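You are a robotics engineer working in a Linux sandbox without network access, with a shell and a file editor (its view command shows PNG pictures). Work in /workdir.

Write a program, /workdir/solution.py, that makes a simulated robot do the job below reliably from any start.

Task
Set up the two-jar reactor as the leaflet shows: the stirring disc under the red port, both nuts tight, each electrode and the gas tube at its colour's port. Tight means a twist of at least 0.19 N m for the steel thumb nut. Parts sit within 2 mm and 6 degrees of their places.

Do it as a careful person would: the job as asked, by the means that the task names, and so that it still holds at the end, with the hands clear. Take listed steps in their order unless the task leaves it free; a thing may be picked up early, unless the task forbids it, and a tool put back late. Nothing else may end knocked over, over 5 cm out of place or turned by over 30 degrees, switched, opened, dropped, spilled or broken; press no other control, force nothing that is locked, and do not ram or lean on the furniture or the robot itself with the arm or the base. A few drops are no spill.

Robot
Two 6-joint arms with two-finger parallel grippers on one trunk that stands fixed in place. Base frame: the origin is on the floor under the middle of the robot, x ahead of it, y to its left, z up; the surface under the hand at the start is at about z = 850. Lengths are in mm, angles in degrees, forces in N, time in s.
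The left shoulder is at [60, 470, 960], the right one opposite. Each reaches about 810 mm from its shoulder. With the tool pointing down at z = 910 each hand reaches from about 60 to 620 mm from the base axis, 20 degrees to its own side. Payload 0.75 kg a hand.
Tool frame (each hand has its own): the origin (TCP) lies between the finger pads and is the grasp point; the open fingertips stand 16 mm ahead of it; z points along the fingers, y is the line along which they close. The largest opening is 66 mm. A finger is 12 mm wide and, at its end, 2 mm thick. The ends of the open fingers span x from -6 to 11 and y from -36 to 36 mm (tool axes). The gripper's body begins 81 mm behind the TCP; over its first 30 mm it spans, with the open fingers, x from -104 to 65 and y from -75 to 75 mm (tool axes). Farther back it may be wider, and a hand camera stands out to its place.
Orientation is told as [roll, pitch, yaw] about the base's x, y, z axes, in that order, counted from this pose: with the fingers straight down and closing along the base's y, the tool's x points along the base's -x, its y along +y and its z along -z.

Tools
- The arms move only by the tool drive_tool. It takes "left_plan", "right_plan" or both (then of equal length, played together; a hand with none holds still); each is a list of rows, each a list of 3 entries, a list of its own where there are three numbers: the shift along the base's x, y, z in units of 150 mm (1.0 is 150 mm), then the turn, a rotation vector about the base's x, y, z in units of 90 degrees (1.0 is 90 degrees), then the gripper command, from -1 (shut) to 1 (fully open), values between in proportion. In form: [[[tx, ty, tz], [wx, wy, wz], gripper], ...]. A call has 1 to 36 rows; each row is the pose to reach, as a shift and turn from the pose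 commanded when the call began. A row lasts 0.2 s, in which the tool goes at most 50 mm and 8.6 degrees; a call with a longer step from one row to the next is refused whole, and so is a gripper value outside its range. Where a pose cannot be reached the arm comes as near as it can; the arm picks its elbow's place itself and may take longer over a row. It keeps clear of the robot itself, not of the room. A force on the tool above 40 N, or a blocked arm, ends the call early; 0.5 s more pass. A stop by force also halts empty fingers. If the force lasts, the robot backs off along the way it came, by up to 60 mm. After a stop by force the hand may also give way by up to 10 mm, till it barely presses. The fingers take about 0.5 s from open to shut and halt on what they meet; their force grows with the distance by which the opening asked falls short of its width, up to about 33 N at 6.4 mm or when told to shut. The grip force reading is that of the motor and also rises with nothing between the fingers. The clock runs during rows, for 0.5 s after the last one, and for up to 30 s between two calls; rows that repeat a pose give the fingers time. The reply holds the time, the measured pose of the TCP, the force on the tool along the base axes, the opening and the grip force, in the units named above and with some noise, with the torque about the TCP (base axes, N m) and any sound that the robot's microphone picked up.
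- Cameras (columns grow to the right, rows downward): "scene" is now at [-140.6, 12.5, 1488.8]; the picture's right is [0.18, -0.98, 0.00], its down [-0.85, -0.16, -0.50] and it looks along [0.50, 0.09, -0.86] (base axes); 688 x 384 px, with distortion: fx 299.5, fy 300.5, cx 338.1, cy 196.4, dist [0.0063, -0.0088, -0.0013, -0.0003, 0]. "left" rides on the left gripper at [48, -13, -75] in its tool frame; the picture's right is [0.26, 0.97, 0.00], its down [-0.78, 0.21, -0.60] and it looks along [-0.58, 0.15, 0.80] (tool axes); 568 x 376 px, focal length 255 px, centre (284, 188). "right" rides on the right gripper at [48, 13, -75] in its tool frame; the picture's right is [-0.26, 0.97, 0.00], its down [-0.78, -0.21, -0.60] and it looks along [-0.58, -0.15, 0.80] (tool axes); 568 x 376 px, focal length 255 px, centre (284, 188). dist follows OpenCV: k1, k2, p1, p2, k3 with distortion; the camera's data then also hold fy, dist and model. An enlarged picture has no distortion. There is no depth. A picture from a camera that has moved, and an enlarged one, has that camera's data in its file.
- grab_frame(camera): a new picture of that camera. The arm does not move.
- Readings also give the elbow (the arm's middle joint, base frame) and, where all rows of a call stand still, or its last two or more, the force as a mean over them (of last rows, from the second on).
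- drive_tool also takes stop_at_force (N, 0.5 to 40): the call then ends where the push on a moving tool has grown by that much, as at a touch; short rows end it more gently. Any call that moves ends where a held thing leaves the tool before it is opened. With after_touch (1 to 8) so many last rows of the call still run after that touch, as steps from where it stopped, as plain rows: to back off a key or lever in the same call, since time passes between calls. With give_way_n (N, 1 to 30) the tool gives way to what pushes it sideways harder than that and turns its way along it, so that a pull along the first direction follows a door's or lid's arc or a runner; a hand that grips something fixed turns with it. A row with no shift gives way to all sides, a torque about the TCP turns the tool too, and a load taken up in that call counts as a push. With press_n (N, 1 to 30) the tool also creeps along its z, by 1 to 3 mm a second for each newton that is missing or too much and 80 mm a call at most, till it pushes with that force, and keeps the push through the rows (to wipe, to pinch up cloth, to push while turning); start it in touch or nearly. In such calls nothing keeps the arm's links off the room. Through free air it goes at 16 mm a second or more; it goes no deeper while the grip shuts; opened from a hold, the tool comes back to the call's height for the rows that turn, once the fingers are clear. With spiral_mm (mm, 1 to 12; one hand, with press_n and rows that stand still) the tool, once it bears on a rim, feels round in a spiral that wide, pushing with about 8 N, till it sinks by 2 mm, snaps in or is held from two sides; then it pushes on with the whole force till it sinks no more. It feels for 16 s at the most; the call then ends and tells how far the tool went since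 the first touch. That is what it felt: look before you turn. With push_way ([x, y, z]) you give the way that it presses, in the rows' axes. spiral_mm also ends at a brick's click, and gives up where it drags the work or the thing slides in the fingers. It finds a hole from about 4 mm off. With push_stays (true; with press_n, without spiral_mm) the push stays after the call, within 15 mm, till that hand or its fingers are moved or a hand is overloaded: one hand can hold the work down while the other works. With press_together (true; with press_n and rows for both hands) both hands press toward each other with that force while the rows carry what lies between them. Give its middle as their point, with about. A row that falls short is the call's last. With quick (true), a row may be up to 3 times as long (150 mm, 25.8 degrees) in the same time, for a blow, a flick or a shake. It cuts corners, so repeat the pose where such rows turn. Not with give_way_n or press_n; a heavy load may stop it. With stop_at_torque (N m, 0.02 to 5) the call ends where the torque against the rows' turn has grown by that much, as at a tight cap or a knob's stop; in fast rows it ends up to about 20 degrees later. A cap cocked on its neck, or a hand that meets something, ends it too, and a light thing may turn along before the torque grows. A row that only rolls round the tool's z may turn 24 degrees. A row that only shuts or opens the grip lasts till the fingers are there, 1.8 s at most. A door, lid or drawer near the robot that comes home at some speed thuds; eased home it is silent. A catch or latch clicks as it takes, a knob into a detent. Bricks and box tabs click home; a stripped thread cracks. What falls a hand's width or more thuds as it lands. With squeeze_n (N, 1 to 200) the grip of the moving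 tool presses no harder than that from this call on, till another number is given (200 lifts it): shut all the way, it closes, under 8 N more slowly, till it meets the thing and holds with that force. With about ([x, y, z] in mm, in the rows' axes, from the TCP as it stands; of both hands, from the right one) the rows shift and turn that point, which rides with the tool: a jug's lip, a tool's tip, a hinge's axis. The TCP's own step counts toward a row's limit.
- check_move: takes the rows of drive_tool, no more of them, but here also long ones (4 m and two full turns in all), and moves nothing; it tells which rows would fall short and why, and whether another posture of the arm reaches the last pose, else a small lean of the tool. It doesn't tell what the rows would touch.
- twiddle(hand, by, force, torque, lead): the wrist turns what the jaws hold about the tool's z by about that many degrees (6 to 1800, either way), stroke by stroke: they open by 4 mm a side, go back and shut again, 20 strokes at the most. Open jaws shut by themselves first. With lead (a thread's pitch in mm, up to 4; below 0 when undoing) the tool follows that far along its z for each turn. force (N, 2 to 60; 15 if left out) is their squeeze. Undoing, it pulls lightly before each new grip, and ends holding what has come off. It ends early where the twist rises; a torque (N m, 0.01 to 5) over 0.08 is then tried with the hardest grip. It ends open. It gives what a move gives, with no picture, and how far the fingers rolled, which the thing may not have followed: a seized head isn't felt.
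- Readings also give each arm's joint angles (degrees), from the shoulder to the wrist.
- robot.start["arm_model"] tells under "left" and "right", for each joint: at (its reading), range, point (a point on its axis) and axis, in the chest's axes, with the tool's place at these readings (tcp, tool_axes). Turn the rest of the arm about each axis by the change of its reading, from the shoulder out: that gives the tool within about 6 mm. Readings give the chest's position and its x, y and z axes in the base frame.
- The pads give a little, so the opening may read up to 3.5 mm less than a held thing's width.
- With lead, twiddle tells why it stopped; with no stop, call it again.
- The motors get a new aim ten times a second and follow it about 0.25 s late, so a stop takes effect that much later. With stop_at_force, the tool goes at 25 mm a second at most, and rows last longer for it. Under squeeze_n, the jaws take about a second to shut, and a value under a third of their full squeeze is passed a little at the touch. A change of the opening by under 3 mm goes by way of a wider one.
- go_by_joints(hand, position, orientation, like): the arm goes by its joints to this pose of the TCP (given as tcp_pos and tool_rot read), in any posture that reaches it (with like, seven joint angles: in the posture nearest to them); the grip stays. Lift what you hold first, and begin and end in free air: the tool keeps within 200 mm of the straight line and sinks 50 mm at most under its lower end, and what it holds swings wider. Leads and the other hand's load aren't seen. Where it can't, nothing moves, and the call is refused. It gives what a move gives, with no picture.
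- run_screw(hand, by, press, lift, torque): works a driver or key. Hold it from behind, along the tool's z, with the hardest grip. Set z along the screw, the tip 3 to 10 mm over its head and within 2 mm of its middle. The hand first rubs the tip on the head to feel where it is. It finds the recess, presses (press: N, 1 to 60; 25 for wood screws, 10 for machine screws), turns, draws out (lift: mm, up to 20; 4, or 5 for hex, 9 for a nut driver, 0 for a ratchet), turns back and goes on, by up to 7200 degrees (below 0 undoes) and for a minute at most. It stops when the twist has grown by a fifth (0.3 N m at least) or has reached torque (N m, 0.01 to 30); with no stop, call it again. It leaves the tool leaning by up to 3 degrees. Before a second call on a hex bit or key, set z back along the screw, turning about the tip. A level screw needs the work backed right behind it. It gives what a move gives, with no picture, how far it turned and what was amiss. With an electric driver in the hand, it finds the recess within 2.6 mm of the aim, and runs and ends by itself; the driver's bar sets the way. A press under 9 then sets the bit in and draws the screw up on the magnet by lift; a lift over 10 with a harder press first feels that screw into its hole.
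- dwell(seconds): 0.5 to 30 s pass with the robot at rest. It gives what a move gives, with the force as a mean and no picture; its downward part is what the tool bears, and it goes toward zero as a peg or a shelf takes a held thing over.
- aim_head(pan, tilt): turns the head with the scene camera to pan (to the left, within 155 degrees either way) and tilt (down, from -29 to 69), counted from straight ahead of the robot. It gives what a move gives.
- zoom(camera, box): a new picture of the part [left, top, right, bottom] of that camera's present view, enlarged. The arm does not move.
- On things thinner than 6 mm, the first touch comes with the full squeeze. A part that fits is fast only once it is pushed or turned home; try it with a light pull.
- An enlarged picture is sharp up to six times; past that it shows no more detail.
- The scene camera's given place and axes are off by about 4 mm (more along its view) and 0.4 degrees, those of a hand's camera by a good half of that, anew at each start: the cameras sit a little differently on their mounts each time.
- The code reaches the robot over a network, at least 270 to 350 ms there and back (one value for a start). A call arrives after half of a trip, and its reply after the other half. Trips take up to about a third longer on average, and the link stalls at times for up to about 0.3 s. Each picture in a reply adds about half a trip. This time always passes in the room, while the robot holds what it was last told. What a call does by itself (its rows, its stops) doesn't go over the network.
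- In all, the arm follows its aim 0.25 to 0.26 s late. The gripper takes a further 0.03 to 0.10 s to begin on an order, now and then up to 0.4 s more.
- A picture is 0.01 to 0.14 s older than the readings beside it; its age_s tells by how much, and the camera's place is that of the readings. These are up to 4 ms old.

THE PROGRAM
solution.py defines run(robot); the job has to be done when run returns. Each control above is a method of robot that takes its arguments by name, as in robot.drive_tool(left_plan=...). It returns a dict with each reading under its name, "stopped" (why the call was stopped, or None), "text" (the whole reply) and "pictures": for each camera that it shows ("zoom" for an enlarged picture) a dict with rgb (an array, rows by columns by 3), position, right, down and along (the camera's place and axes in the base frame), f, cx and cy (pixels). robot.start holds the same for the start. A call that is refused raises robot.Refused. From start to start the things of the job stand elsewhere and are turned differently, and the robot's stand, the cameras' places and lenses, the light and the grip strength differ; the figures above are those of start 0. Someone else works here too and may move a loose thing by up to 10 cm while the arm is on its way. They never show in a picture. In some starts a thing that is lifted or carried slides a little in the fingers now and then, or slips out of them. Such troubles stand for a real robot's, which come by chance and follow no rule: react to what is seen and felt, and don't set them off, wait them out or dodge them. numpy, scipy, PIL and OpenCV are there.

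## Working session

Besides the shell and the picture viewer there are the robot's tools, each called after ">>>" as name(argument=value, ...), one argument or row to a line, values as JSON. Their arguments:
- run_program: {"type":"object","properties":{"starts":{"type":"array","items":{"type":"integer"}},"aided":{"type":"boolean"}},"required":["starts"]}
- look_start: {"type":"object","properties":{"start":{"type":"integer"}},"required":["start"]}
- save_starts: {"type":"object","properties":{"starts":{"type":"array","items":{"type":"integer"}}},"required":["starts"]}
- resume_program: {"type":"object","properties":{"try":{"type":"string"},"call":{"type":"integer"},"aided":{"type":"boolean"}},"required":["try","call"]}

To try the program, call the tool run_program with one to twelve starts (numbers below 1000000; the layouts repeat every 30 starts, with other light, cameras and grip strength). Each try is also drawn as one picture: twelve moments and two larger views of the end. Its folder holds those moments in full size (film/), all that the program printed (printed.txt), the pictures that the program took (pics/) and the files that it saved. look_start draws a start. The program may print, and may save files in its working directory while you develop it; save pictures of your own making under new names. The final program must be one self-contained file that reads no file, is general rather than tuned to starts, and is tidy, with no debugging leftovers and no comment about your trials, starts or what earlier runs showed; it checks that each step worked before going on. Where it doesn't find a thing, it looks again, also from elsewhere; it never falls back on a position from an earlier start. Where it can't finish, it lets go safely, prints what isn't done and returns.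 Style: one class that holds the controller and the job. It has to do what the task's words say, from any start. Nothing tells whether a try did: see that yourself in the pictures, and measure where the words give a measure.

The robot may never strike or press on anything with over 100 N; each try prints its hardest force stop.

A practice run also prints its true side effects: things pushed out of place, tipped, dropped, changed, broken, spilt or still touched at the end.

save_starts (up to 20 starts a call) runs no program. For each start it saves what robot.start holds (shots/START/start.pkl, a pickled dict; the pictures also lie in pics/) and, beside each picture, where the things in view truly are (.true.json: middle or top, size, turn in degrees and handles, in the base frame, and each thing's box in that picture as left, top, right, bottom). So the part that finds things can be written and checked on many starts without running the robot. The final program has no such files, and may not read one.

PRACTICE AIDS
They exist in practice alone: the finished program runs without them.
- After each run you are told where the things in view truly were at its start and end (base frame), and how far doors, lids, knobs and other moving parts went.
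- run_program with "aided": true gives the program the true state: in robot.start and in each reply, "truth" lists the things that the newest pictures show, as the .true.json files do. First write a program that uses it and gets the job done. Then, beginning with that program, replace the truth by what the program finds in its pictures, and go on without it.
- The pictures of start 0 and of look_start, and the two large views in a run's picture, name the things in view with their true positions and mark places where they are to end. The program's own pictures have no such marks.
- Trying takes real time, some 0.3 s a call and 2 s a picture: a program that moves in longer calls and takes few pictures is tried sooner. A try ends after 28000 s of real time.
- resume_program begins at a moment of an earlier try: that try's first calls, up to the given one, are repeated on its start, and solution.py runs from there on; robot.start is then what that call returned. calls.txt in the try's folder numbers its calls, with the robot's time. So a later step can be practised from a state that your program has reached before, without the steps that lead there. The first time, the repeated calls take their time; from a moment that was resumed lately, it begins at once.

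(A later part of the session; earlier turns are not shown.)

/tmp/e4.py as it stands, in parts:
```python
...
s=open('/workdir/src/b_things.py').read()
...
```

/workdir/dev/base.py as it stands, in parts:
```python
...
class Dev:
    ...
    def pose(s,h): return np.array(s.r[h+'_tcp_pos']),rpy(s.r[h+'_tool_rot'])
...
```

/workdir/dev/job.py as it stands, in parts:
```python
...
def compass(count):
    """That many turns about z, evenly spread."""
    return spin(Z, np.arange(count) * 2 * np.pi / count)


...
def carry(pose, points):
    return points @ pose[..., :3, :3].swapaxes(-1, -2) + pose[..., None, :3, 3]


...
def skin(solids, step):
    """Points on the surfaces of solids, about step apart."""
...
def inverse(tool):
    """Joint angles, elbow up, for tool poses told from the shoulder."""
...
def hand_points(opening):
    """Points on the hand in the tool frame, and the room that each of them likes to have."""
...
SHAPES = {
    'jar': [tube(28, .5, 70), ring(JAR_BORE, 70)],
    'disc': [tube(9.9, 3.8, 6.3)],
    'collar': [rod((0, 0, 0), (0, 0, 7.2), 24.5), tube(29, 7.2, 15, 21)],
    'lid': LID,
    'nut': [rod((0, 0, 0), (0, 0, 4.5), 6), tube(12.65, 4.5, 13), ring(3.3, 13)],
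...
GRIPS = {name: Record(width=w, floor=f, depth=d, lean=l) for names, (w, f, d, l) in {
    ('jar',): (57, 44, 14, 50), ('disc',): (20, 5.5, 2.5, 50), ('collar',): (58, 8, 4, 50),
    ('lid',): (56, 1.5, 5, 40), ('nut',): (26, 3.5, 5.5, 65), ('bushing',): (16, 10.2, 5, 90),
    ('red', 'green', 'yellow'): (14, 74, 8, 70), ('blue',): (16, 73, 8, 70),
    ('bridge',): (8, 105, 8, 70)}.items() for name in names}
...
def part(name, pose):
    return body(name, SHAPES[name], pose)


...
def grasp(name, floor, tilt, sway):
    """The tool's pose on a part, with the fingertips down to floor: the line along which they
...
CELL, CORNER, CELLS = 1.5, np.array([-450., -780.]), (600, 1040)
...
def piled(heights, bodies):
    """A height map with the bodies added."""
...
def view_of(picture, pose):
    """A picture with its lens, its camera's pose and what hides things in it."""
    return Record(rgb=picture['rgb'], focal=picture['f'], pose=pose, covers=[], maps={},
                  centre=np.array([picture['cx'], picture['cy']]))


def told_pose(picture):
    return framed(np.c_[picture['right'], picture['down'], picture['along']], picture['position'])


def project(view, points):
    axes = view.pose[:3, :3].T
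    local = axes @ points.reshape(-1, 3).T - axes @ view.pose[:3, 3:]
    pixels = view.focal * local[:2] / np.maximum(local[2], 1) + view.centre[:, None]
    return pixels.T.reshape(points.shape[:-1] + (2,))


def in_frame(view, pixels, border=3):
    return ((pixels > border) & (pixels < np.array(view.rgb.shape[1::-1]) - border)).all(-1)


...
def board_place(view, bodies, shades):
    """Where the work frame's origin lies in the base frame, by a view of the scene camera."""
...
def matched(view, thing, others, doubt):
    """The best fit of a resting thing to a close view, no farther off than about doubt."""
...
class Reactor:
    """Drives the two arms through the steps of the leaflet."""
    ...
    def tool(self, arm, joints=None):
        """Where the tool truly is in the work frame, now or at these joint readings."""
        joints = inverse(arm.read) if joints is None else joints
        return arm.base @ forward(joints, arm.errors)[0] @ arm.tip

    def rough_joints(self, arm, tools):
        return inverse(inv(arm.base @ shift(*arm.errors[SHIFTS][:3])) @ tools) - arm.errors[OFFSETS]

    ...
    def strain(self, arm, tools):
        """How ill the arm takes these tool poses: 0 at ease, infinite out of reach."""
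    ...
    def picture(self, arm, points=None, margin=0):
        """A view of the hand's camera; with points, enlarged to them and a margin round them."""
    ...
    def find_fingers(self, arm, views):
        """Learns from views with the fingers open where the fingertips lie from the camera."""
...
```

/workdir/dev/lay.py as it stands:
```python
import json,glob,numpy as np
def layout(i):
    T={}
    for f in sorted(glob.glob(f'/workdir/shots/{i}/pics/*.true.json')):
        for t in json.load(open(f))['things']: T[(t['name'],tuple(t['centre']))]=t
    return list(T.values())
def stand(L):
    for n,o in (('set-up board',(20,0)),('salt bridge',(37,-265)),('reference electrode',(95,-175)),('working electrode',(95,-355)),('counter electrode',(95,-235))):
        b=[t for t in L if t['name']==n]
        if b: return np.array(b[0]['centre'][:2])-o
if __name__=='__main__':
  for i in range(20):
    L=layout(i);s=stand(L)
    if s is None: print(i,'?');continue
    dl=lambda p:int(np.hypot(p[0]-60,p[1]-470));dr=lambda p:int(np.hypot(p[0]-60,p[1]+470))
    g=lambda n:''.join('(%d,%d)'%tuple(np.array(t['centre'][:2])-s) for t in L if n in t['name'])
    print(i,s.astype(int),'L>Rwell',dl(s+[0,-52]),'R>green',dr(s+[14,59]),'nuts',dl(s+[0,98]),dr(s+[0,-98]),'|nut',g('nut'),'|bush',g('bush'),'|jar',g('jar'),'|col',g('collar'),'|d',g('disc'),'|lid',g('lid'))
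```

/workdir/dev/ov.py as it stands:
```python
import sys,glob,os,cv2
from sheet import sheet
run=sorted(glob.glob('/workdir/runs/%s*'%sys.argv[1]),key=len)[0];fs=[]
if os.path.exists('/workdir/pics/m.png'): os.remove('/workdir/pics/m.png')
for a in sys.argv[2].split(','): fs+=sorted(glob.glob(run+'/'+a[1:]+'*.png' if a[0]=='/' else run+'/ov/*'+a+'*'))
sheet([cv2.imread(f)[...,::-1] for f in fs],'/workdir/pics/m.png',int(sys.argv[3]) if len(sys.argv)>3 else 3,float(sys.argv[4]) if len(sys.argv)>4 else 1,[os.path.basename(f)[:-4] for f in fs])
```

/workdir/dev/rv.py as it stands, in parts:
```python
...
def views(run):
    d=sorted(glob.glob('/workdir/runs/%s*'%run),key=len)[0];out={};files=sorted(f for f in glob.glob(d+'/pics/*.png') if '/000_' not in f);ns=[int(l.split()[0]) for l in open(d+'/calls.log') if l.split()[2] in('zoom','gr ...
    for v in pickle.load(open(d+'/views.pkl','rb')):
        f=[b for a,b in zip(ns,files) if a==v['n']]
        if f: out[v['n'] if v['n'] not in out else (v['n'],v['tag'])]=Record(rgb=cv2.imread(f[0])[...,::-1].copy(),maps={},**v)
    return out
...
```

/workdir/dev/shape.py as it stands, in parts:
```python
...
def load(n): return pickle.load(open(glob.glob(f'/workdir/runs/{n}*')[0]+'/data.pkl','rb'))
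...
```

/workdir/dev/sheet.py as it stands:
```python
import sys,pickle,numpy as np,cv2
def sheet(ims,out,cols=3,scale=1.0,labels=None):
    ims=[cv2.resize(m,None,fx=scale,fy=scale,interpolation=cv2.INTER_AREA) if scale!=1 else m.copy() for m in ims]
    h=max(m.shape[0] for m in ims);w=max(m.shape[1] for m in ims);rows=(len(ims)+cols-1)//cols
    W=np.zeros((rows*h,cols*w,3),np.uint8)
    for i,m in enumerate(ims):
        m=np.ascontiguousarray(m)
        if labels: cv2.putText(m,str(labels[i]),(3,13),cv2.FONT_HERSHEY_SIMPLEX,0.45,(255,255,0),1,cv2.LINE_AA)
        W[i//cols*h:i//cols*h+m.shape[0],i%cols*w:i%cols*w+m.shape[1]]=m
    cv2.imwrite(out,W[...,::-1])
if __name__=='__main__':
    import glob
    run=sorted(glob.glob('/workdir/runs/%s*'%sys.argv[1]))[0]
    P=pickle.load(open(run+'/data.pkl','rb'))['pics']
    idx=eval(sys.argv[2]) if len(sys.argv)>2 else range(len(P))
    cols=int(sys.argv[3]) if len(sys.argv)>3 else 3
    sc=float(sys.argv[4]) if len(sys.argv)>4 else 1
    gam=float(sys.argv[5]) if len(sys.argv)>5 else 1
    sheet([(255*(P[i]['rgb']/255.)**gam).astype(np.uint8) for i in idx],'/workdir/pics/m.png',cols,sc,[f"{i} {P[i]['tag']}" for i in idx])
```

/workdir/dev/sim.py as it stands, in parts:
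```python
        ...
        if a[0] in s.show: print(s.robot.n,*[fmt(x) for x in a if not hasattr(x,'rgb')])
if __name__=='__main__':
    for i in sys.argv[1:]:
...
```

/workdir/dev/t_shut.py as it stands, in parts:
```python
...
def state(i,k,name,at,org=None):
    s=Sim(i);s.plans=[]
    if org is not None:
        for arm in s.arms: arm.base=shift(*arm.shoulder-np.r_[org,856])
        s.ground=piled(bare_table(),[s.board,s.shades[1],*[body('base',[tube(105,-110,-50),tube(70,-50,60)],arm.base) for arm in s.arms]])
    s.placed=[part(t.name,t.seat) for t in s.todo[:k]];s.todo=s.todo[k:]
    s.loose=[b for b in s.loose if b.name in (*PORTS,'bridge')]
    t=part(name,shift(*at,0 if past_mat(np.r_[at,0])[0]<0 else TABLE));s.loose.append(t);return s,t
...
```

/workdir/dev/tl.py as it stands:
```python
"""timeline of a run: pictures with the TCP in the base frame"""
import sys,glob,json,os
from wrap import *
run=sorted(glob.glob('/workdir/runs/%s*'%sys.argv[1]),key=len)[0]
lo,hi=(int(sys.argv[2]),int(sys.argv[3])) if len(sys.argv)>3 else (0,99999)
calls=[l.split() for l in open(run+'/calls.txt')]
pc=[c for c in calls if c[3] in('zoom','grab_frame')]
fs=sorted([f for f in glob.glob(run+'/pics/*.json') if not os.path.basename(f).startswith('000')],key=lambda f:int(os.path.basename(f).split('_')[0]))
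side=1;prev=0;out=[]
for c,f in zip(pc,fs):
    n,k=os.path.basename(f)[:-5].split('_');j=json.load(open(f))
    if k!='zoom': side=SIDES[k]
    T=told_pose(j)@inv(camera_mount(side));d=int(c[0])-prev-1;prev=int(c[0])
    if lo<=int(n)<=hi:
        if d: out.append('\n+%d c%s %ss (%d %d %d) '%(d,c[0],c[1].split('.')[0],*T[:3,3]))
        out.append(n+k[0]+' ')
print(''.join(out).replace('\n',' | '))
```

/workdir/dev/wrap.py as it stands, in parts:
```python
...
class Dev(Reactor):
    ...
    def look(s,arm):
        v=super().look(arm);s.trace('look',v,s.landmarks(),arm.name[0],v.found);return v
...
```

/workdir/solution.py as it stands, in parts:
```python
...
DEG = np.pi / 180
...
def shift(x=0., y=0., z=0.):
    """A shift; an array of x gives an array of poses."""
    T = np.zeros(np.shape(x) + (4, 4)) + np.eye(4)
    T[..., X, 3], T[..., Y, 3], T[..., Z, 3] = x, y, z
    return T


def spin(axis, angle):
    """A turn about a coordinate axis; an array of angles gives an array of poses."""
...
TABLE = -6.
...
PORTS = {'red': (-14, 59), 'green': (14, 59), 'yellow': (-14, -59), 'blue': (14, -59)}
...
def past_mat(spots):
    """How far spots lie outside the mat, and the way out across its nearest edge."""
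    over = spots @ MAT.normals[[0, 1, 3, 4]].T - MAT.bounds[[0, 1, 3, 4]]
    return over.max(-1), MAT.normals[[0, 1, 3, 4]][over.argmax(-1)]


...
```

View /workdir/pics/m.png

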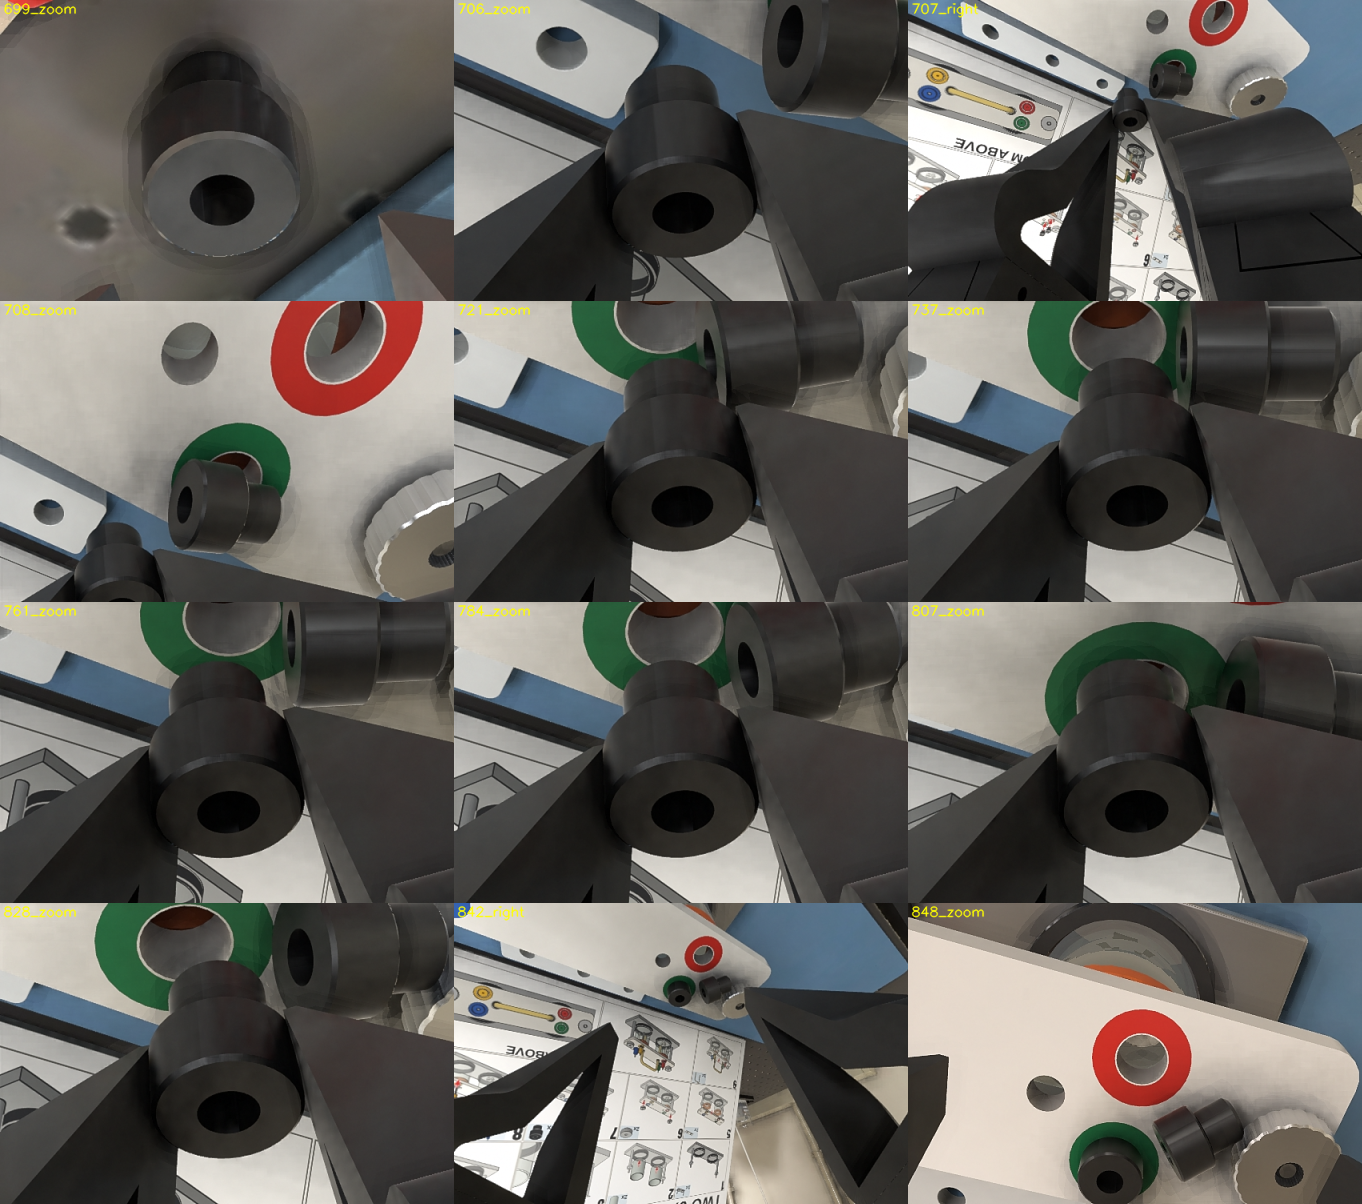

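```bash
cd /workdir/dev; python3 tl.py 039_start21 630 692
```

```text
 | +13 c578 1032s (281 -80 1031) 632r 633z  | +2 c582 1041s (294 267 931) 636l 637z  | +2 c586 1045s (300 267 904) 640z  | +6 c593 1059s (323 63 989) 647z 648l 649z  | +16 c612 1083s (310 65 1028) 667l 668z  | +1 c615 1088s (304 73 1026) 670l 671z  | +2 c619 1096s (302 62 1070) 674l 675z  | +1 c622 1100s (314 73 1083) 677l 678z  | +1 c625 1103s (305 69 1025) 680l 681z  | +1 c628 1108s (303 78 1026) 683l 684z  | +1 c631 1114s (300 62 1078) 686l 687z  | +1 c634 1119s (311 70 1074) 689l 690z 
```

```bash
cd /workdir/dev; python3 ov.py 039_start24 /pics/732,/pics/735,/pics/745,/pics/750,/pics/787,/pics/841,/pics/883,/pics/886,/pics/892 3 0.8; python3 tl.py 039_start24 660 692
```

```text
 | +70 c605 1023s (281 -34 1044) 661r 662z  | +18 c625 1049s (282 -34 1039) 682r 683z  | +2 c629 1059s (198 177 925) 686l 687z  | +1 c632 1062s (192 173 982) 689l 690z 
```

View /workdir/pics/m.png

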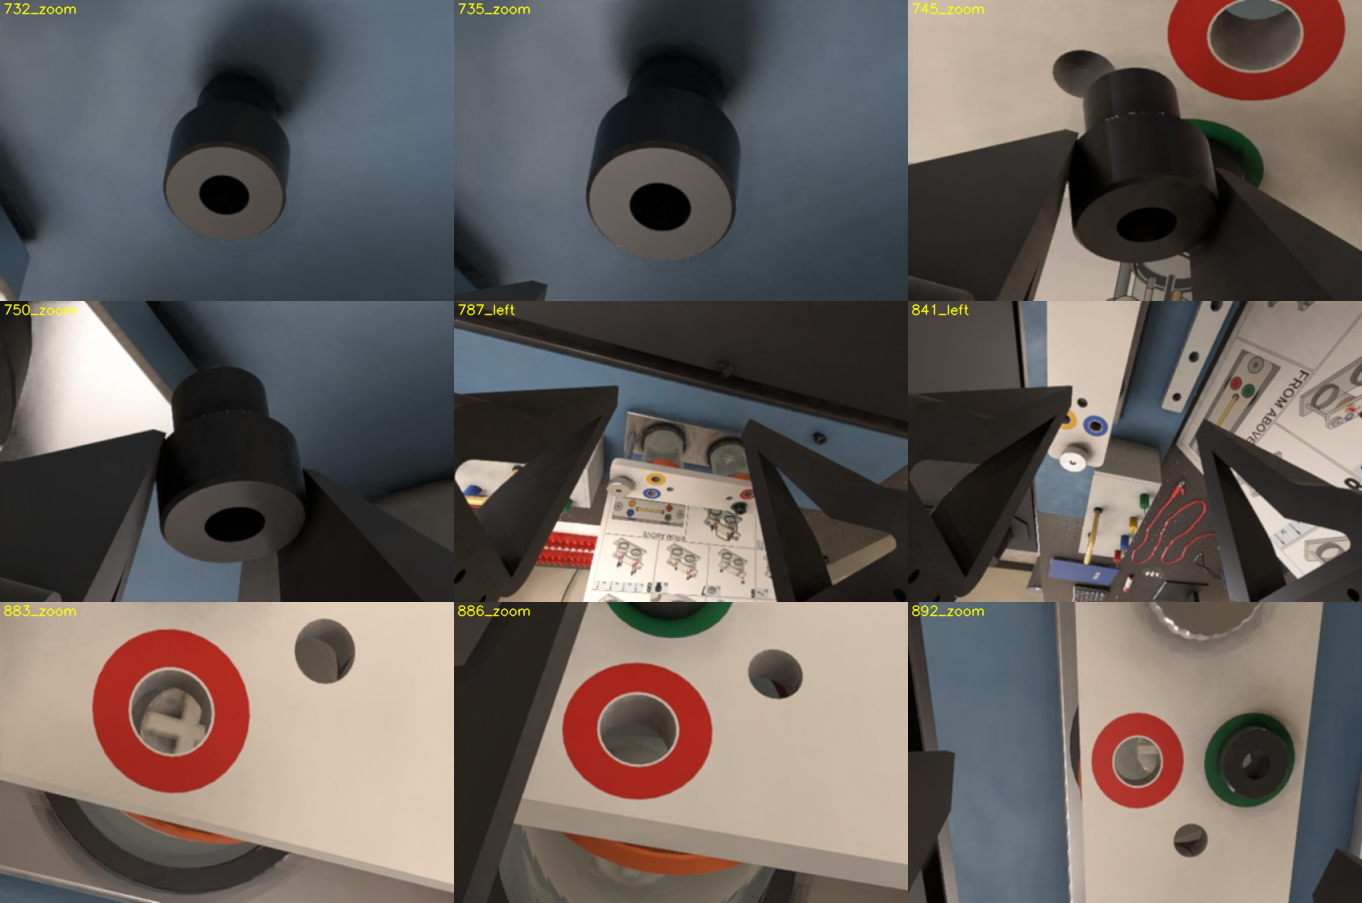

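```bash
cd /workdir/dev; cat > crop.py <<'E'
"""crops of all wide pictures round a base-frame point: RUN x y z lo hi"""
import sys,glob,json,os
from wrap import *
from sheet import sheet
run=sorted(glob.glob('/workdir/runs/%s*'%sys.argv[1]),key=len)[0];p=np.array(sys.argv[2:5],float);lo,hi=map(int,sys.argv[5:7]);ims=[];ls=[]
for f in sorted(glob.glob(run+'/pics/*t.json'),key=lambda f:int(os.path.basename(f).split('_')[0])):
    n=int(os.path.basename(f).split('_')[0])
    if not lo<=n<=hi: continue
    j=json.load(open(f));j['rgb']=cv2.imread(f[:-4]+'png')[...,::-1];v=view_of(j,told_pose(j));u=project(v,p[None])[0]
    if in_frame(v,u,-10):
        ims.append(cv2.getRectSubPix(np.ascontiguousarray(v.rgb),(160,160),tuple(map(float,u))));ls.append(os.path.basename(f)[:-5])
sheet(ims,'/workdir/pics/m.png',8,1,ls)
E
python3 crop.py 039_start24 208 161 865 0 700; python3 tl.py 039_start24 60 330
```

```text
 | +1 c50 67s (185 -207 955) 060r 061z  | +7 c59 82s (179 -201 956) 071r 072z  | +1 c62 85s (176 -197 950) 074r 075z  | +7 c71 99s (168 -198 948) 086r 087z  | +2 c75 111s (376 -23 903) 091l 093z  | +2 c79 115s (386 -58 899) 096z  | +9 c89 137s (225 34 886) 109z 110l  | +6 c97 152s (259 287 996) 119l 120z  | +1 c100 155s (264 290 954) 122z  | +8 c109 174s (248 63 974) 133z 134l 135z  | +17 c129 203s (289 16 1001) 155l 156z  | +1 c132 208s (362 264 996) 159l 160z  | +1 c135 210s (366 261 954) 162z  | +6 c142 225s (364 108 951) 170z 171l 172z  | +14 c159 252s (286 117 1001) 189l 190z  | +1 c162 258s (300 413 930) 192l 193z  | +2 c166 262s (308 412 892) 197z  | +6 c173 277s (294 107 967) 205z 206l 207z  | +11 c187 298s (306 120 983) 220l 221z  | +1 c190 304s (286 119 981) 223l 224z  | +1 c193 310s (363 366 933) 227l 228z  | +1 c196 312s (366 364 900) 230z  | +9 c206 334s (309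 18 964) 241z 242l 243z  | +17 c226 356s (289 18 1009) 262l 263z  | +1 c229 363s (396 459 945) 265l 267z  | +1 c232 366s (400 447 916) 269z  | +6 c239 383s (233 66 973) 277z 278l 279z  | +14 c256 404s (287 119 1009) 295l 296z  | +2 c260 414s (216 -230 961) 299r 300z  | +1 c263 417s (219 -202 897) 302z  | +6 c270 431s (223 6 994) 310z 311r 312z 
```

View /workdir/pics/m.png

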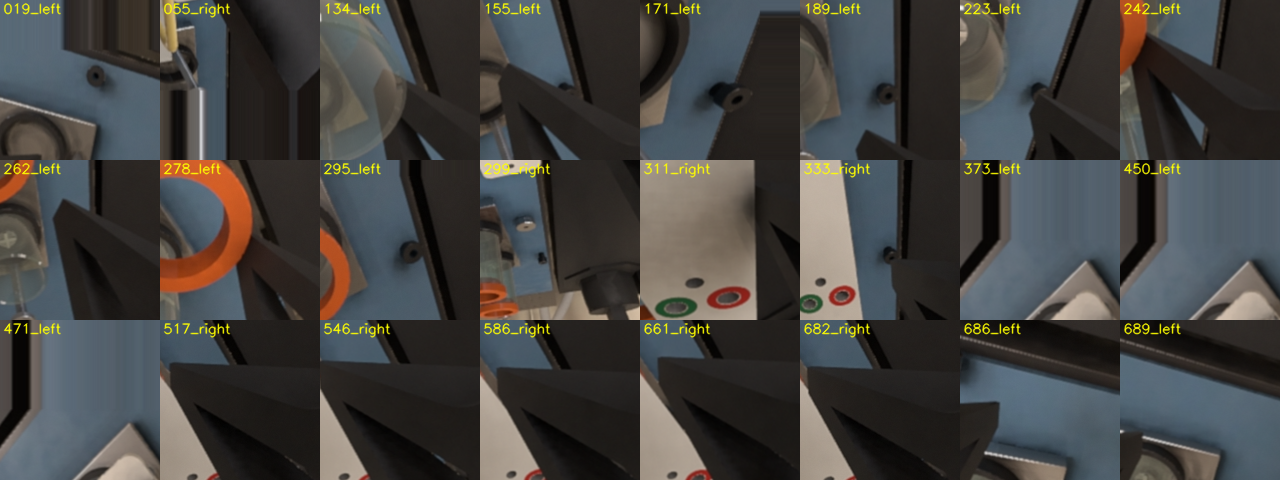

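```bash
cd /workdir/dev; python3 ov.py 039_start21 /pics/637,/pics/640,/pics/647,/pics/648,/pics/649,/pics/668 3 0.8; sed -n 586,613p ../runs/039_start21/calls.txt | tr '\n' ';'; for n in 640_zoom 647_zoom 648_left 649_zoom 667_left; do cat ../runs/039_start21/pics/$n.json; echo; done
```

```text
586 1045.7 s zoom;587 1047.9 s drive_tool;588 1050.1 s drive_tool;589 1052.0 s drive_tool;590 1053.5 s drive_tool;591 1055.3 s drive_tool;592 1059.3 s drive_tool;593 1059.7 s zoom;594 1060.5 s grab_frame;595 1061.0 s zoom;596 1063.2 s drive_tool;597 1065.1 s drive_tool;598 1066.9 s drive_tool;599 1068.0 s drive_tool;600 1069.1 s drive_tool;601 1070.2 s drive_tool;602 1071.3 s drive_tool;603 1072.3 s drive_tool;604 1073.4 s drive_tool;605 1074.9 s drive_tool;606 1076.0 s drive_tool;607 1077.0 s drive_tool;608 1078.1 s drive_tool;609 1079.5 s drive_tool;610 1081.2 s drive_tool;611 1082.9 s drive_tool;612 1083.2 s grab_frame;613 1083.8 s zoom;{"position": [248.1, 255.8, 976.2], "right": [-0.1726, 0.9844, 0.0332], "down": [0.7598, 0.1116, 0.6405], "along": [0.6269, 0.1358, -0.7673], "f": 1450.1, "cx": 307.0, "cy": 540.7, "age_s": 0.027}
{"position": [270.3, 50.7, 1060.1], "right": [-0.1859, 0.9821, 0.0294], "down": [0.7432, 0.121, 0.658], "along": [0.6427, 0.1442, -0.7524], "f": 1134.7, "cx": 298.7, "cy": 346.7, "age_s": 0.05}
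{"position": [270.3, 50.7, 1059.9], "right": [-0.1859, 0.9821, 0.0299], "down": [0.7433, 0.1207, 0.6579], "along": [0.6426, 0.1445, -0.7525], "f": 255.3, "cx": 284.0, "cy": 188.0, "age_s": 0.037}
{"position": [270.3, 50.7, 1059.7], "right": [-0.1859, 0.9821, 0.0302], "down": [0.7434, 0.1205, 0.6579], "along": [0.6425, 0.1448, -0.7525], "f": 575.2, "cx": 261.9, "cy": 423.5, "age_s": 0.025}
{"position": [265.4, 54.1, 1104.8], "right": [-0.2007, 0.9793, 0.0256], "down": [0.808, 0.1506, 0.5696], "along": [0.5539, 0.1351, -0.8215], "f": 255.3, "cx": 284.0, "cy": 188.0, "age_s": 0.048}
```

View /workdir/pics/m.png

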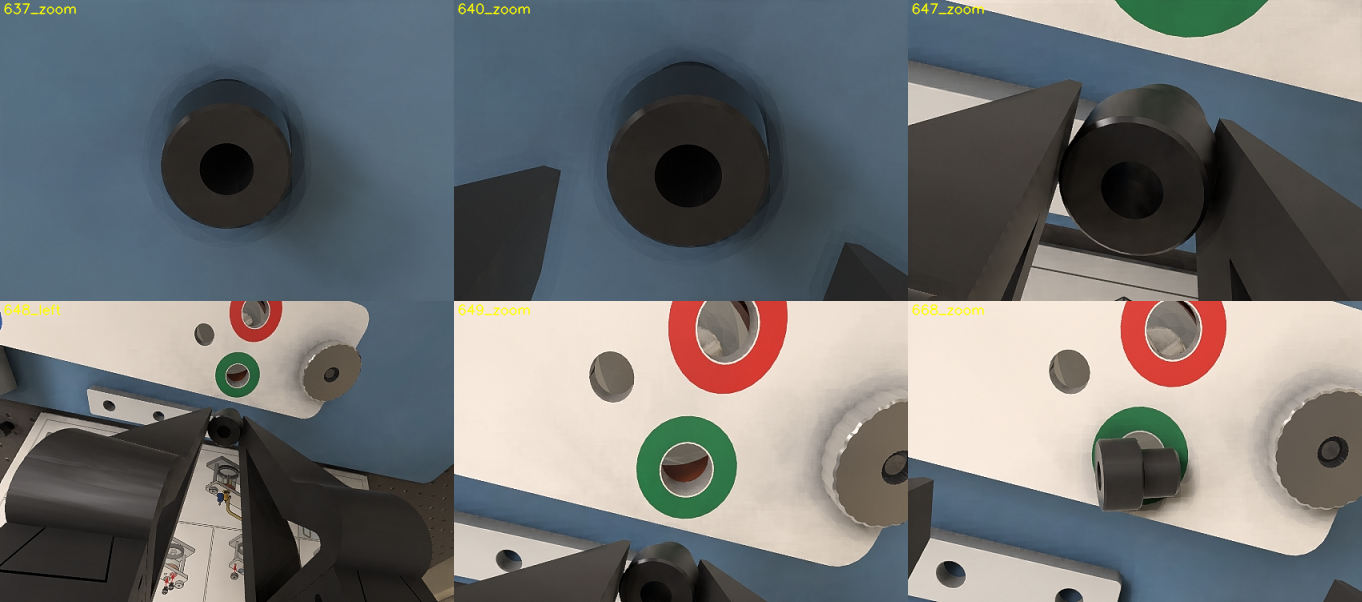

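```bash
cd /workdir; cp -r src src_bak6; cp solution.py dev/final_039.py; cd dev; python3 - <<'E'
from wrap import *
d=pickle.load(open('db.pkl','rb'))
def lay(org,jars,cols,disc,lid,bus,nuts):
    o=np.r_[org,856.];L=[]
    def at(n,p,yaw=0):
        q=np.subtract(p[:2],org);z=0 if past_mat(np.r_[q,0])[0]<0 or n=='lid' else TABLE
        L.append((n,shift(*q,z)@spin(Z,yaw*DEG)))
    for p in jars: at('jar',p)
    for p in cols: at('collar',p)
    at('disc',disc);at('lid',lid,lid[2]+90)
    for p in bus: at('bushing',p)
    for p in nuts: at('nut',p)
    L+=[x for x in d[13][1] if x[0] in (*PORTS,'bridge')]
    return o,L
d[22]=lay((435,60),[(379,233),(505,240)],[(413,548),(376,340)],(450,400),(393,-205,-90),[(523,388),(354,64),(571,-123)],[(502,168),(511,-27)])
d[25]=lay((335,10),[(292,218),(405,190)],[(442,465),(378,291)],(307,439),(315,-343,-81),[(268,-103),(259,-64),(395,-50)],[(430,115),(405,-97)])
d[27]=lay((335,10),[(290,254),(391,218)],[(273,385),(432,463)],(358,328),(313,-345,99),[(385,152),(503,-188),(450,390)],[(430,115),(430,-95)])
pickle.dump(d,open('db.pkl','wb'))
E
nproc; ls; (for i in 1 2 3 4 5 10 15 16 22 25 27 0; do echo $i; done) | xargs -P 4 -n 1 python3 sim.py 2>&1 | grep -v "tightened\|All steps" | cut -c1-330
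```

```text
2
__pycache__
base.py
crop.py
db.pkl
dims.py
ed.py
fin.py
final.py
final_039.py
job.py
lay.py
m_finger.py
m_lid.py
m_stand.py
m_world.py
m_world2.py
m_world3.py
mk.py
mkdb.py
ov.py
p1.py
p2.py
p3.py
p4.py
p5.py
p6.py
plot.py
poses.pkl
replay.py
rv.py
shape.py
sheet.py
sim.py
sim2.py
t_a.py
t_b.py
t_c.py
t_ck.py
t_d.py
t_disc.py
t_disc2.py
t_fing.py
t_first.py
t_hard.py
t_hard2.py
t_hint.py
t_ins.py
t_jar.py
t_kin.py
t_lag.py
t_look.py
t_map.py
t_map2.py
t_peck.py
t_rival.py
t_rock.py
t_rods.py
t_scene.py
t_see.py
t_see2.py
t_settle.py
t_shut.py
t_sit.py
t_x.py
t_y.py
tl.py
truth_11.pkl
truth_12.pkl
truth_14.pkl
truth_15.pkl
truth_17.pkl
truth_18.pkl
truth_3.pkl
truth_7.pkl
truth_8.pkl
truth_9.pkl
vis.py
wrap.py
x_disc.py
x_elbow.py
x_jar.py
x_lag.py
x_rock.py
x_settle.py
x_tight.py
== 3 [385.0 -40.0]
pull3 pull6 pull3 nut:r-10/1 jar:l35/5 jar:l-15/1 dis:l15/1 col:l35/5 col:l15/1 lid:r10/0 nut:l25/2 nut:l40/18 bus:l15/1 bus:l10/0 bus:r-15/2 gre:r30/4 red:r30/4 blu:r10/0 yel:r10/0 bri:r25/3 | calls 585 pics 159 t 1137 cpu 15
== 2 [385.0  10.0]
pull4 pull2 pull2 nut:r5/24 bus:r10/5 jar:l20/2 jar:l0/0 dis:l0/0 dis:l0/0 col:l25/2 col:l0/0 lid:r20/4 nut:l-5/0 nut:r10/1 bus:l5/0 bus:l10/0 bus:r15/14 gre:r-40/20 red:r-40/8 blu:r20/1 yel:r15/1 bri:r35/6 | calls 622 pics 169 t 1227 cpu 17
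== 1 [435.0  60.0]
pull3 pull2 bus:l25/5 nut:l50/20 jar:l20/1 jar:l0/0 dis:l0/0 col:l20/1 col:l0/0 lid:r-40/16 nut:l-10/1 nut:r15/1 screw6 bus:l5/0 bus:l10/0 bus:l20/2 gre:r35/13 gre:l-35/7 red:r-60/17 blu:r35/5 yel:r30/4 bri:r-55/14 | calls 625 pics 166 t 1229 cpu 18
== 4 [385.0  10.0]
pull5 pull3 nut:r5/15 bus:r15/1 jar:l20/2 jar:l0/0 dis:l0/0 col:l25/2 col:l0/0 lid:r20/4 nut:l-5/0 nut:r10/1 bus:l5/0 bus:l5/0 bus:r-40/38 gre:r-45/18 red:r-40/8 blu:r20/1 yel:r15/1 bri:r35/6 | calls 601 pics 160 t 1190 cpu 24
== 5 [385.0  10.0]
nut:l40/13 bus:l15/1 jar:l20/2 jar:l0/0 dis:l0/0 col:l25/2 col:l0/0 lid:r20/2 nut:l-5/0 nut:r10/1 bus:l5/0 bus:r-40/7 bus:r-20/23 gre:r-45/17 red:r-40/8 blu:r20/1 yel:r15/1 bri:r35/6 | calls 584 pics 152 t 1145 cpu 17
== 10 [435.0  60.0]
pull4 pull2 nut:l45/17 bus:r40s4/180 bus:r10s-12/51 jar:l20/1 jar:l0/0 dis:l0/0 col:l20/1 col:l0/0 lid:r-40/16 nut:l-5/1 nut:r15/1 screw6 bus:l5/0 bus:l5/0 bus:l20/2 gre:r35/13 gre:l-35/7 red:r-60/17 blu:r35/5 yel:r30/4 bri:r-55/14 | calls 645 pics 171 t 1293 cpu 23
== 15 [435.0 -40.0]
pull4 pull3 pull2 pull4 nut:r-25s8/19 bus:r40s20/24 bus:r35s8/46 jar:l40/7 jar:l20/2 dis:l20/1 col:l40/7 col:l20/1 lid:r20/2 nut:l-25/3 screw1 nut:r10/1 bus:l25/2 bus:l20/1 bus:r5/0 gre:r-35/15 red:r-40/7 blu:r15/1 yel:r15/1 bri:r-35/5 | calls 630 pics 173 t 1254 cpu 24
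== 16 [385.0 110.0]
pull2 pull3 bus:l25s24/29 nut:l-30/5 jar:l0/0 jar:l0/0 dis:l0/0 col:l-5/0 col:l0/0 lid:r-40/11 nut:l-5/0 nut:l15/1 screw3 bus:l0/0 bus:l5/0 bus:l5/0 gre:l-55/15 red:r-60/21 blu:r35/6 yel:r-40/8 bri:r-55/14 | calls 601 pics 160 t 1191 cpu 18
== 22 [435.0  60.0]
Mishap: there is no way to take the bushing.
pull3 pull2 nut:l-35/15 jar:l20/1 jar:l0/0 dis:l0/0 col:l20/1 col:l0/0 lid:r-40/16 nut:l15/1 nut:r15/1 screw6 bus:l5/0 bus:l0/0 | calls 412 pics 107 t 814 cpu 17
== 25 [335.0  10.0]
pull8 pull3 pull9 nut:r-15/3 jar:l15/1 jar:l0/0 dis:l0/0 col:l15/1 col:l0/0 lid:r15/1 nut:l-5/0 nut:r10/0 bus:l10/0 bus:l-20/2 bus:r10/2 gre:r30/9 red:r30/6 blu:r10/0 yel:r10/0 bri:r30/4 | calls 589 pics 159 t 1140 cpu 14
== 0 [285.0  10.0]
pull6 pull2 nut:r-20/10 jar:l10/0 jar:l0/0 dis:l0/0 col:l10/0 col:l0/0 lid:r10/0 nut:l5/0 nut:r10/0 bus:l0/0 bus:l10/0 bus:r-20/2 gre:r30/4 red:r30/4 blu:r5/0 yel:r10/0 bri:r20/2 | calls 579 pics 155 t 1112 cpu 13
== 27 [335.0  10.0]
pull8 pull3 pull9 nut:r-10/1 jar:l15/1 jar:l0/0 dis:l0/0 col:l15/1 col:l0/0 lid:r15/2 nut:l-5/0 nut:r10/0 bus:l0/0 bus:l10/0 bus:r-10/0 gre:r30/9 red:r30/6 blu:r10/0 yel:r10/0 bri:r30/4 | calls 589 pics 159 t 1146 cpu 14
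```

```bash
cd /workdir/dev; cat > rp.py <<'E'
"""Replays the calibration of a finished run from its pictures; saves each picture's view (work frame)."""
import glob,json
from wrap import *
def pic(run,name):
    j=json.load(open(f'{run}/pics/{name}.json'));j['rgb']=np.ascontiguousarray(cv2.imread(f'{run}/pics/{name}.png')[...,::-1]);return j
def names(run): return sorted([os.path.basename(f)[:-5] for f in glob.glob(run+'/pics/*.json') if 'true' not in f],key=lambda f:int(f.split('_')[0]))
def rundir(r): return sorted(glob.glob('/workdir/runs/%s*'%r),key=len)[0]
class Fake:
    def __init__(s,run):
        s.start=pickle.load(open('/workdir/shots/0/start.pkl','rb'))
    def grab_frame(s,camera): return {'pictures':{camera:s.p}}
def replay(run):
    r=Fake(run);s=Reactor(r);N=[n for n in names(run) if not n.startswith('000')]
    p=pic(run,N[0]);origin,_=board_place(view_of(p,told_pose(p)),[s.board,s.stand],s.shades)
    out={};views={'left':[],'right':[]}
    for arm in s.arms: arm.base=shift(*arm.shoulder-origin);arm.width=66
    for n in N[1:]:
        k=n.split('_')[1];r.p=pic(run,n)
        if k!='zoom':
            arm=s.arms[k=='right'];v=s.look(arm)
            if len(views[k])<3:
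                views[k].append(v)
                if len(views[k])==3: s.find_fingers(arm,views[k])
        else: v=s.picture(arm)
        out[int(n.split('_')[0])]=dict(name=n,pose=v.pose,tool=s.tool(arm),side=arm.side,errors=arm.errors,joints=inverse(arm.read),found=getattr(v,'found',None))
    pickle.dump(out,open(run+'/rp.pkl','wb'))
def load(r,n):
    run=rundir(r);d=pickle.load(open(run+'/rp.pkl','rb'))[n];v=view_of(pic(run,d['name']),d['pose']);v.tool=d['tool'];v.d=d;return v
if __name__=='__main__':
    replay(rundir(sys.argv[1]))
E
time (for s in 40 43 20 21 22 23 24 25 26 27 28 29; do echo 039_start$s; done | xargs -P 4 -n 1 python3 rp.py)
```

```text
real	1m21.848s
user	2m34.875s
sys	0m4.662s
```

```bash
cd /workdir/dev; cat > t_3d.py <<'E'
from t_shut import *
from scipy.spatial import cKDTree
import rp
v=rp.load('039_start22',156);f=job.__dict__
E
python3 - <<'E'
from rp import *
for n in (155,):
    v=load('039_start22',n);print(n,fmt(v.d['found']),fmt(v.tool),fmt(v.d['joints']/DEG*[1,1,1,1/57.3,1/57.3,1/57.3]),v.d['errors'][:6]/DEG,v.d['errors'][6:9])
for n in (156,159):
    v=load('039_start22',n);m=matched(v,part('bushing',shift(136,-183,TABLE)),[],5);print(n,fmt(m),fmt(m.pose),fmt(v.tool),v.d['joints']/DEG,v.tool[:3,:3].round(2).tolist())
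for n in (87,90):
    v=load('039_start43',n);m=matched(v,part('nut',shift(76,-124,0)),[],3);print(n,fmt(m),fmt(m.pose),fmt(v.tool),v.d['joints']/DEG,v.d['errors'][:6]/DEG)
for s in (40,43,20,21,22,23,24,25,26,27,28,29):
    d=pickle.load(open(rundir('039_start%d'%s)+'/rp.pkl','rb'))
    print(s,[ [x for x in d.values() if x['side']==k and int(x['name'].split('_')[0])<130][-1]['errors'][:6]/DEG for k in (1,-1)])
E
```

```text
155 sc 0.69 n 602 [-0.9 0.3 1.0 0.1 0.1 -0.1] [132.2 -254.3 108.7 177.6 29.7 -90.8] [18.0 39.1 54.2 32.2 77.2 -70.7] [ 0.9  0.1 -0.2 -2.7  2.6 -3.8] [2.7 9.6 1.7]
156 sc 0.74 n 104 [-0.1 -1.8 -0.0 0.0 -0.0 0.0] [136.0 -184.8 -6.0 0.0 -0.0 0.0] [132.2 -254.3 108.6 177.6 29.7 -90.8] [ 18.0  39.1  54.2  32.2  77.2 -70.7] [[-0.01, -1.0, -0.03], [-0.87, -0.01, 0.5], [-0.5, 0.04, -0.87]]
159 sc 0.65 n 107 [0.4 0.5 0.1 -0.0 0.0 -0.0] [136.4 -182.5 -5.9 -0.0 0.0 -0.0] [136.7 -191.4 41.7 163.0 43.6 -92.4] [ 19.0  61.9  30.5  49.1  86.9 -72.0] [[-0.03, -0.96, -0.26], [-0.72, -0.16, 0.67], [-0.69, 0.21, -0.69]]
87 sc 0.74 n 93 [0.5 -0.6 0.2 0.1 0.0 0.0] [76.5 -124.6 0.2 0.1 0.0 0.0] [62.5 -74.3 48.4 -175.0 48.6 108.3] [-44.2  50.6  52.9 -40.4  40.6  52.1] [ 0.5 -0.0  0.6 -1.3 -0.0  1.8]
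90 sc 0.65 n 93 [0.1 0.7 0.2 -0.0 -0.0 -0.0] [76.1 -123.3 0.2 -0.0 -0.0 -0.0] [74.5 -117.3 45.4 179.7 50.2 104.9] [-47.0  62.0  31.8 -30.9  43.7  41.6] [ 0.5 -0.0  0.6 -1.3 -0.0  1.8]
40 [array([-0.0,  0.5, -0.6,  0.0, -1.1, -8.0]), array([ 0.4,  0.2, -0.4, -1.0,  2.0, -0.2])]
43 [array([ 0.4,  0.0,  0.6, -1.2, -0.0,  1.7]), array([ 0.8, -0.3,  0.1, -2.3, -1.1,  1.8])]
20 [array([-0.5,  0.2,  0.2,  2.0,  0.4,  1.7]), array([-0.4,  0.2,  0.0,  1.7,  0.0, -0.8])]
21 [array([ 1.2, -0.4,  0.2, -3.9,  0.5, -1.9]), array([-0.4, -0.3,  0.1,  1.3,  1.3, -1.3])]
22 [array([ 1.1,  0.1,  0.1, -3.2, -1.2, -1.2]), array([ 1.0,  0.3, -0.2, -2.7,  2.5, -3.6])]
23 [array([ 1.3, -0.2,  0.2, -4.0,  2.5, -0.3]), array([-0.6,  0.3,  0.0,  1.9,  0.9, -0.6])]
24 [array([-0.5,  0.1, -0.7,  1.3, -2.1, -0.3]), array([ 1.0,  0.2,  0.3, -3.0,  0.6, -4.4])]
25 [array([-0.3, -0.1,  0.3,  1.0, -1.6, -1.4]), array([-0.5,  0.1,  0.4,  1.8, -0.7, -1.4])]
26 [array([ 0.6, -0.2,  0.0, -1.8,  1.0, -2.5]), array([ 0.1,  0.4,  0.2,  0.2,  1.1, -5.6])]
27 [array([ 0.3, -0.3, -0.2, -0.7,  2.0, -2.4]), array([ 0.5, -0.1,  0.1, -1.7, -0.2, -1.0])]
28 [array([-0.0,  0.0,  0.2, -0.1, -0.3,  0.1]), array([-1.5, -0.1, -0.1,  5.0, -1.9, -3.3])]
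29 [array([ 0.4,  0.3, -0.2, -1.0,  1.4,  1.2]), array([ 1.3,  0.1, -0.0, -4.2, -0.3, -1.9])]
```

```bash
cd /workdir/dev; cat > t_3d.py <<'E'
from t_shut import *
from scipy.spatial import cKDTree
from scipy.ndimage import distance_transform_edt as edt
def field(s,t,drop=()):
    things=[b for b in [s.stand,*s.loose,*s.placed] if b is not t and b.name not in drop]
    H=piled(s.ground,things);c=((t.pose[:2,3]-CORNER)/CELL).astype(int);r=135
    sub=H[c[0]-r:c[0]+r,c[1]-r:c[1]+r].copy();zs=-7.5+CELL*np.arange(150)
    low=sub.copy();sub[sub<=.1]=-50
    D=edt(~(zs[None,None]<=sub[...,None]))*CELL;o=np.r_[CORNER+(c-r)*CELL,-7.5]
    def f(P):
        I=np.clip(((P-o)/CELL+[0,0,.5]).astype(int),0,np.array(D.shape)-1)
        return np.where(P[...,2]<low[I[...,0],I[...,1]]+1.5,-1,D[I[...,0],I[...,1],I[...,2]])
    return f
def explore(s,t,drop=(),elbow=30,k=4):
    f=field(s,t,drop);P=hand_points(GRIPS[t.name].width+7)[0];out=[]
    g=GRIPS[t.name];top=skin(SHAPES[t.name],8)[:,2].max()
    for sway in range(-36,37,4):
      for tilt in range(-80,81,5):
        floor=top-4.3-g.width/2*abs(np.sin(sway*DEG))
        T=t.pose@compass(72)@grasp(t.name,floor,tilt*DEG,sway*DEG)
        for arm in s.arms:
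            q=s.rough_joints(arm,T);ok=np.flatnonzero(np.isfinite(s.strain(arm,T))&(q[:,2]>elbow*DEG))
            if len(ok):
                d=f(carry(T[ok],P));m=d.min(1);i=m.argmax()
                out.append((round(m[i],1),arm.name[0],tilt,sway,ok[i]*5,round(q[ok[i],2]/DEG),fmt(P[d[i].argmin()]),fmt(carry(T[ok[i]],P)[d[i].argmin()])))
    out.sort(reverse=True);print('drop',drop,'elbow',elbow)
    shown=[]
    for o in out:
        if all(o[1]!=p[1] or abs(o[2]-p[2])>20 or abs(o[3]-p[3])>12 or abs((o[4]-p[4]+180)%360-180)>30 for p in shown):
            shown.append(o);print('  ',*o)
            if len(shown)==k: break
if __name__=='__main__':
    s,t=state(22,0,'bushing',(136.3,-183))
    explore(s,t);explore(s,t,elbow=24)
    for d in (['green'],['yellow'],['bridge'],['green','yellow']): explore(s,t,d,k=2)
    s,t=state(13,0,'nut',(76,-124))
    explore(s,t);explore(s,t,elbow=24)
    for d in (['green'],['stand']): explore(s,t,d,k=2)
    s,t=state(10,0,'bushing',(153,-178))
    explore(s,t)
E
time python3 t_3d.py
```

```text
drop () elbow 30
   3.4 r 10 -36 180 35 [-50.0 -10.5 -86.0] [100.3 -236.1 99.8]
   -1.0 r 80 36 10 101 [9.3 -15.1 13.0] [138.3 -191.6 -4.9]
   -1.0 r 80 20 45 102 [12.6 21.8 -2.0] [109.8 -177.5 12.0]
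   -1.0 r 80 16 0 94 [11.2 -19.1 4.0] [127.6 -199.7 -0.0]
drop () elbow 24
   3.4 r 10 -36 180 35 [-50.0 -10.5 -86.0] [100.3 -236.1 99.8]
   -1.0 r 80 36 10 101 [9.3 -15.1 13.0] [138.3 -191.6 -4.9]
   -1.0 r 80 20 45 102 [12.6 21.8 -2.0] [109.8 -177.5 12.0]
   -1.0 r 80 16 0 94 [11.2 -19.1 4.0] [127.6 -199.7 -0.0]
drop ['green'] elbow 30
   3.4 r 10 -36 180 35 [-50.0 -10.5 -86.0] [100.3 -236.1 99.8]
   -1.0 r 80 36 10 101 [9.3 -15.1 13.0] [138.3 -191.6 -4.9]
drop ['yellow'] elbow 30
   4.5 r 10 -36 180 35 [-50.0 21.0 -86.0] [100.3 -261.6 81.3]
   -1.0 r 80 36 10 101 [9.3 -15.1 13.0] [138.3 -191.6 -4.9]
drop ['bridge'] elbow 30
   3.4 r 10 -36 180 35 [-50.0 -10.5 -86.0] [100.3 -236.1 99.8]
   -1.0 r 80 36 10 101 [9.3 -15.1 13.0] [138.3 -191.6 -4.9]
drop ['green', 'yellow'] elbow 30
   4.5 r 10 -36 180 35 [-50.0 21.0 -86.0] [100.3 -261.6 81.3]
   -1.0 r 80 36 10 101 [9.3 -15.1 13.0] [138.3 -191.6 -4.9]
drop () elbow 30
   1.5 r 10 4 275 33 [-23.4 -42.5 -46.0] [30.8 -142.2 70.8]
   -1.0 r 80 36 10 110 [-1.2 -16.5 16.0] [83.2 -137.1 -1.9]
   -1.0 r 80 24 45 114 [1.2 -16.5 16.0] [89.5 -131.3 1.4]
   -1.0 r 80 16 0 102 [6.1 -16.5 16.0] [79.5 -138.2 0.5]
drop () elbow 24
   3.4 r 10 4 270 30 [6.0 -75.0 -93.0] [-5.9 -101.1 109.6]
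   3.0 r -10 -4 90 28 [26.7 -22.7 -46.0] [94.5 -139.5 75.6]
   -1.0 r 80 36 10 110 [-1.2 -16.5 16.0] [83.2 -137.1 -1.9]
   -1.0 r 80 24 45 114 [1.2 -16.5 16.0] [89.5 -131.3 1.4]
drop ['green'] elbow 30
   1.5 r 10 4 275 33 [-23.4 -42.5 -46.0] [30.8 -142.2 70.8]
   -1.0 r 80 36 10 110 [-1.2 -16.5 16.0] [83.2 -137.1 -1.9]
drop ['stand'] elbow 30
   10.5 r 15 12 270 39 [-19.7 -21.5 -34.0] [44.9 -132.5 55.4]
   10.5 l 50 8 280 36 [-1.2 -16.5 16.0] [61.1 -132.3 10.1]
drop () elbow 30
   3.0 r 50 20 85 34 [18.0 51.9 -81.0] [113.9 -254.5 75.0]
   3.0 r 0 -20 170 35 [-18.0 75.0 -81.0] [113.9 -274.6 70.8]
   1.5 r 25 0 85 34 [26.7 37.5 -46.0] [111.7 -219.5 56.2]
   1.5 r 25 -32 150 30 [-60.8 21.0 -86.0] [98.5 -237.5 96.6]
real	0m33.708s
user	0m29.781s
sys	0m4.095s
```

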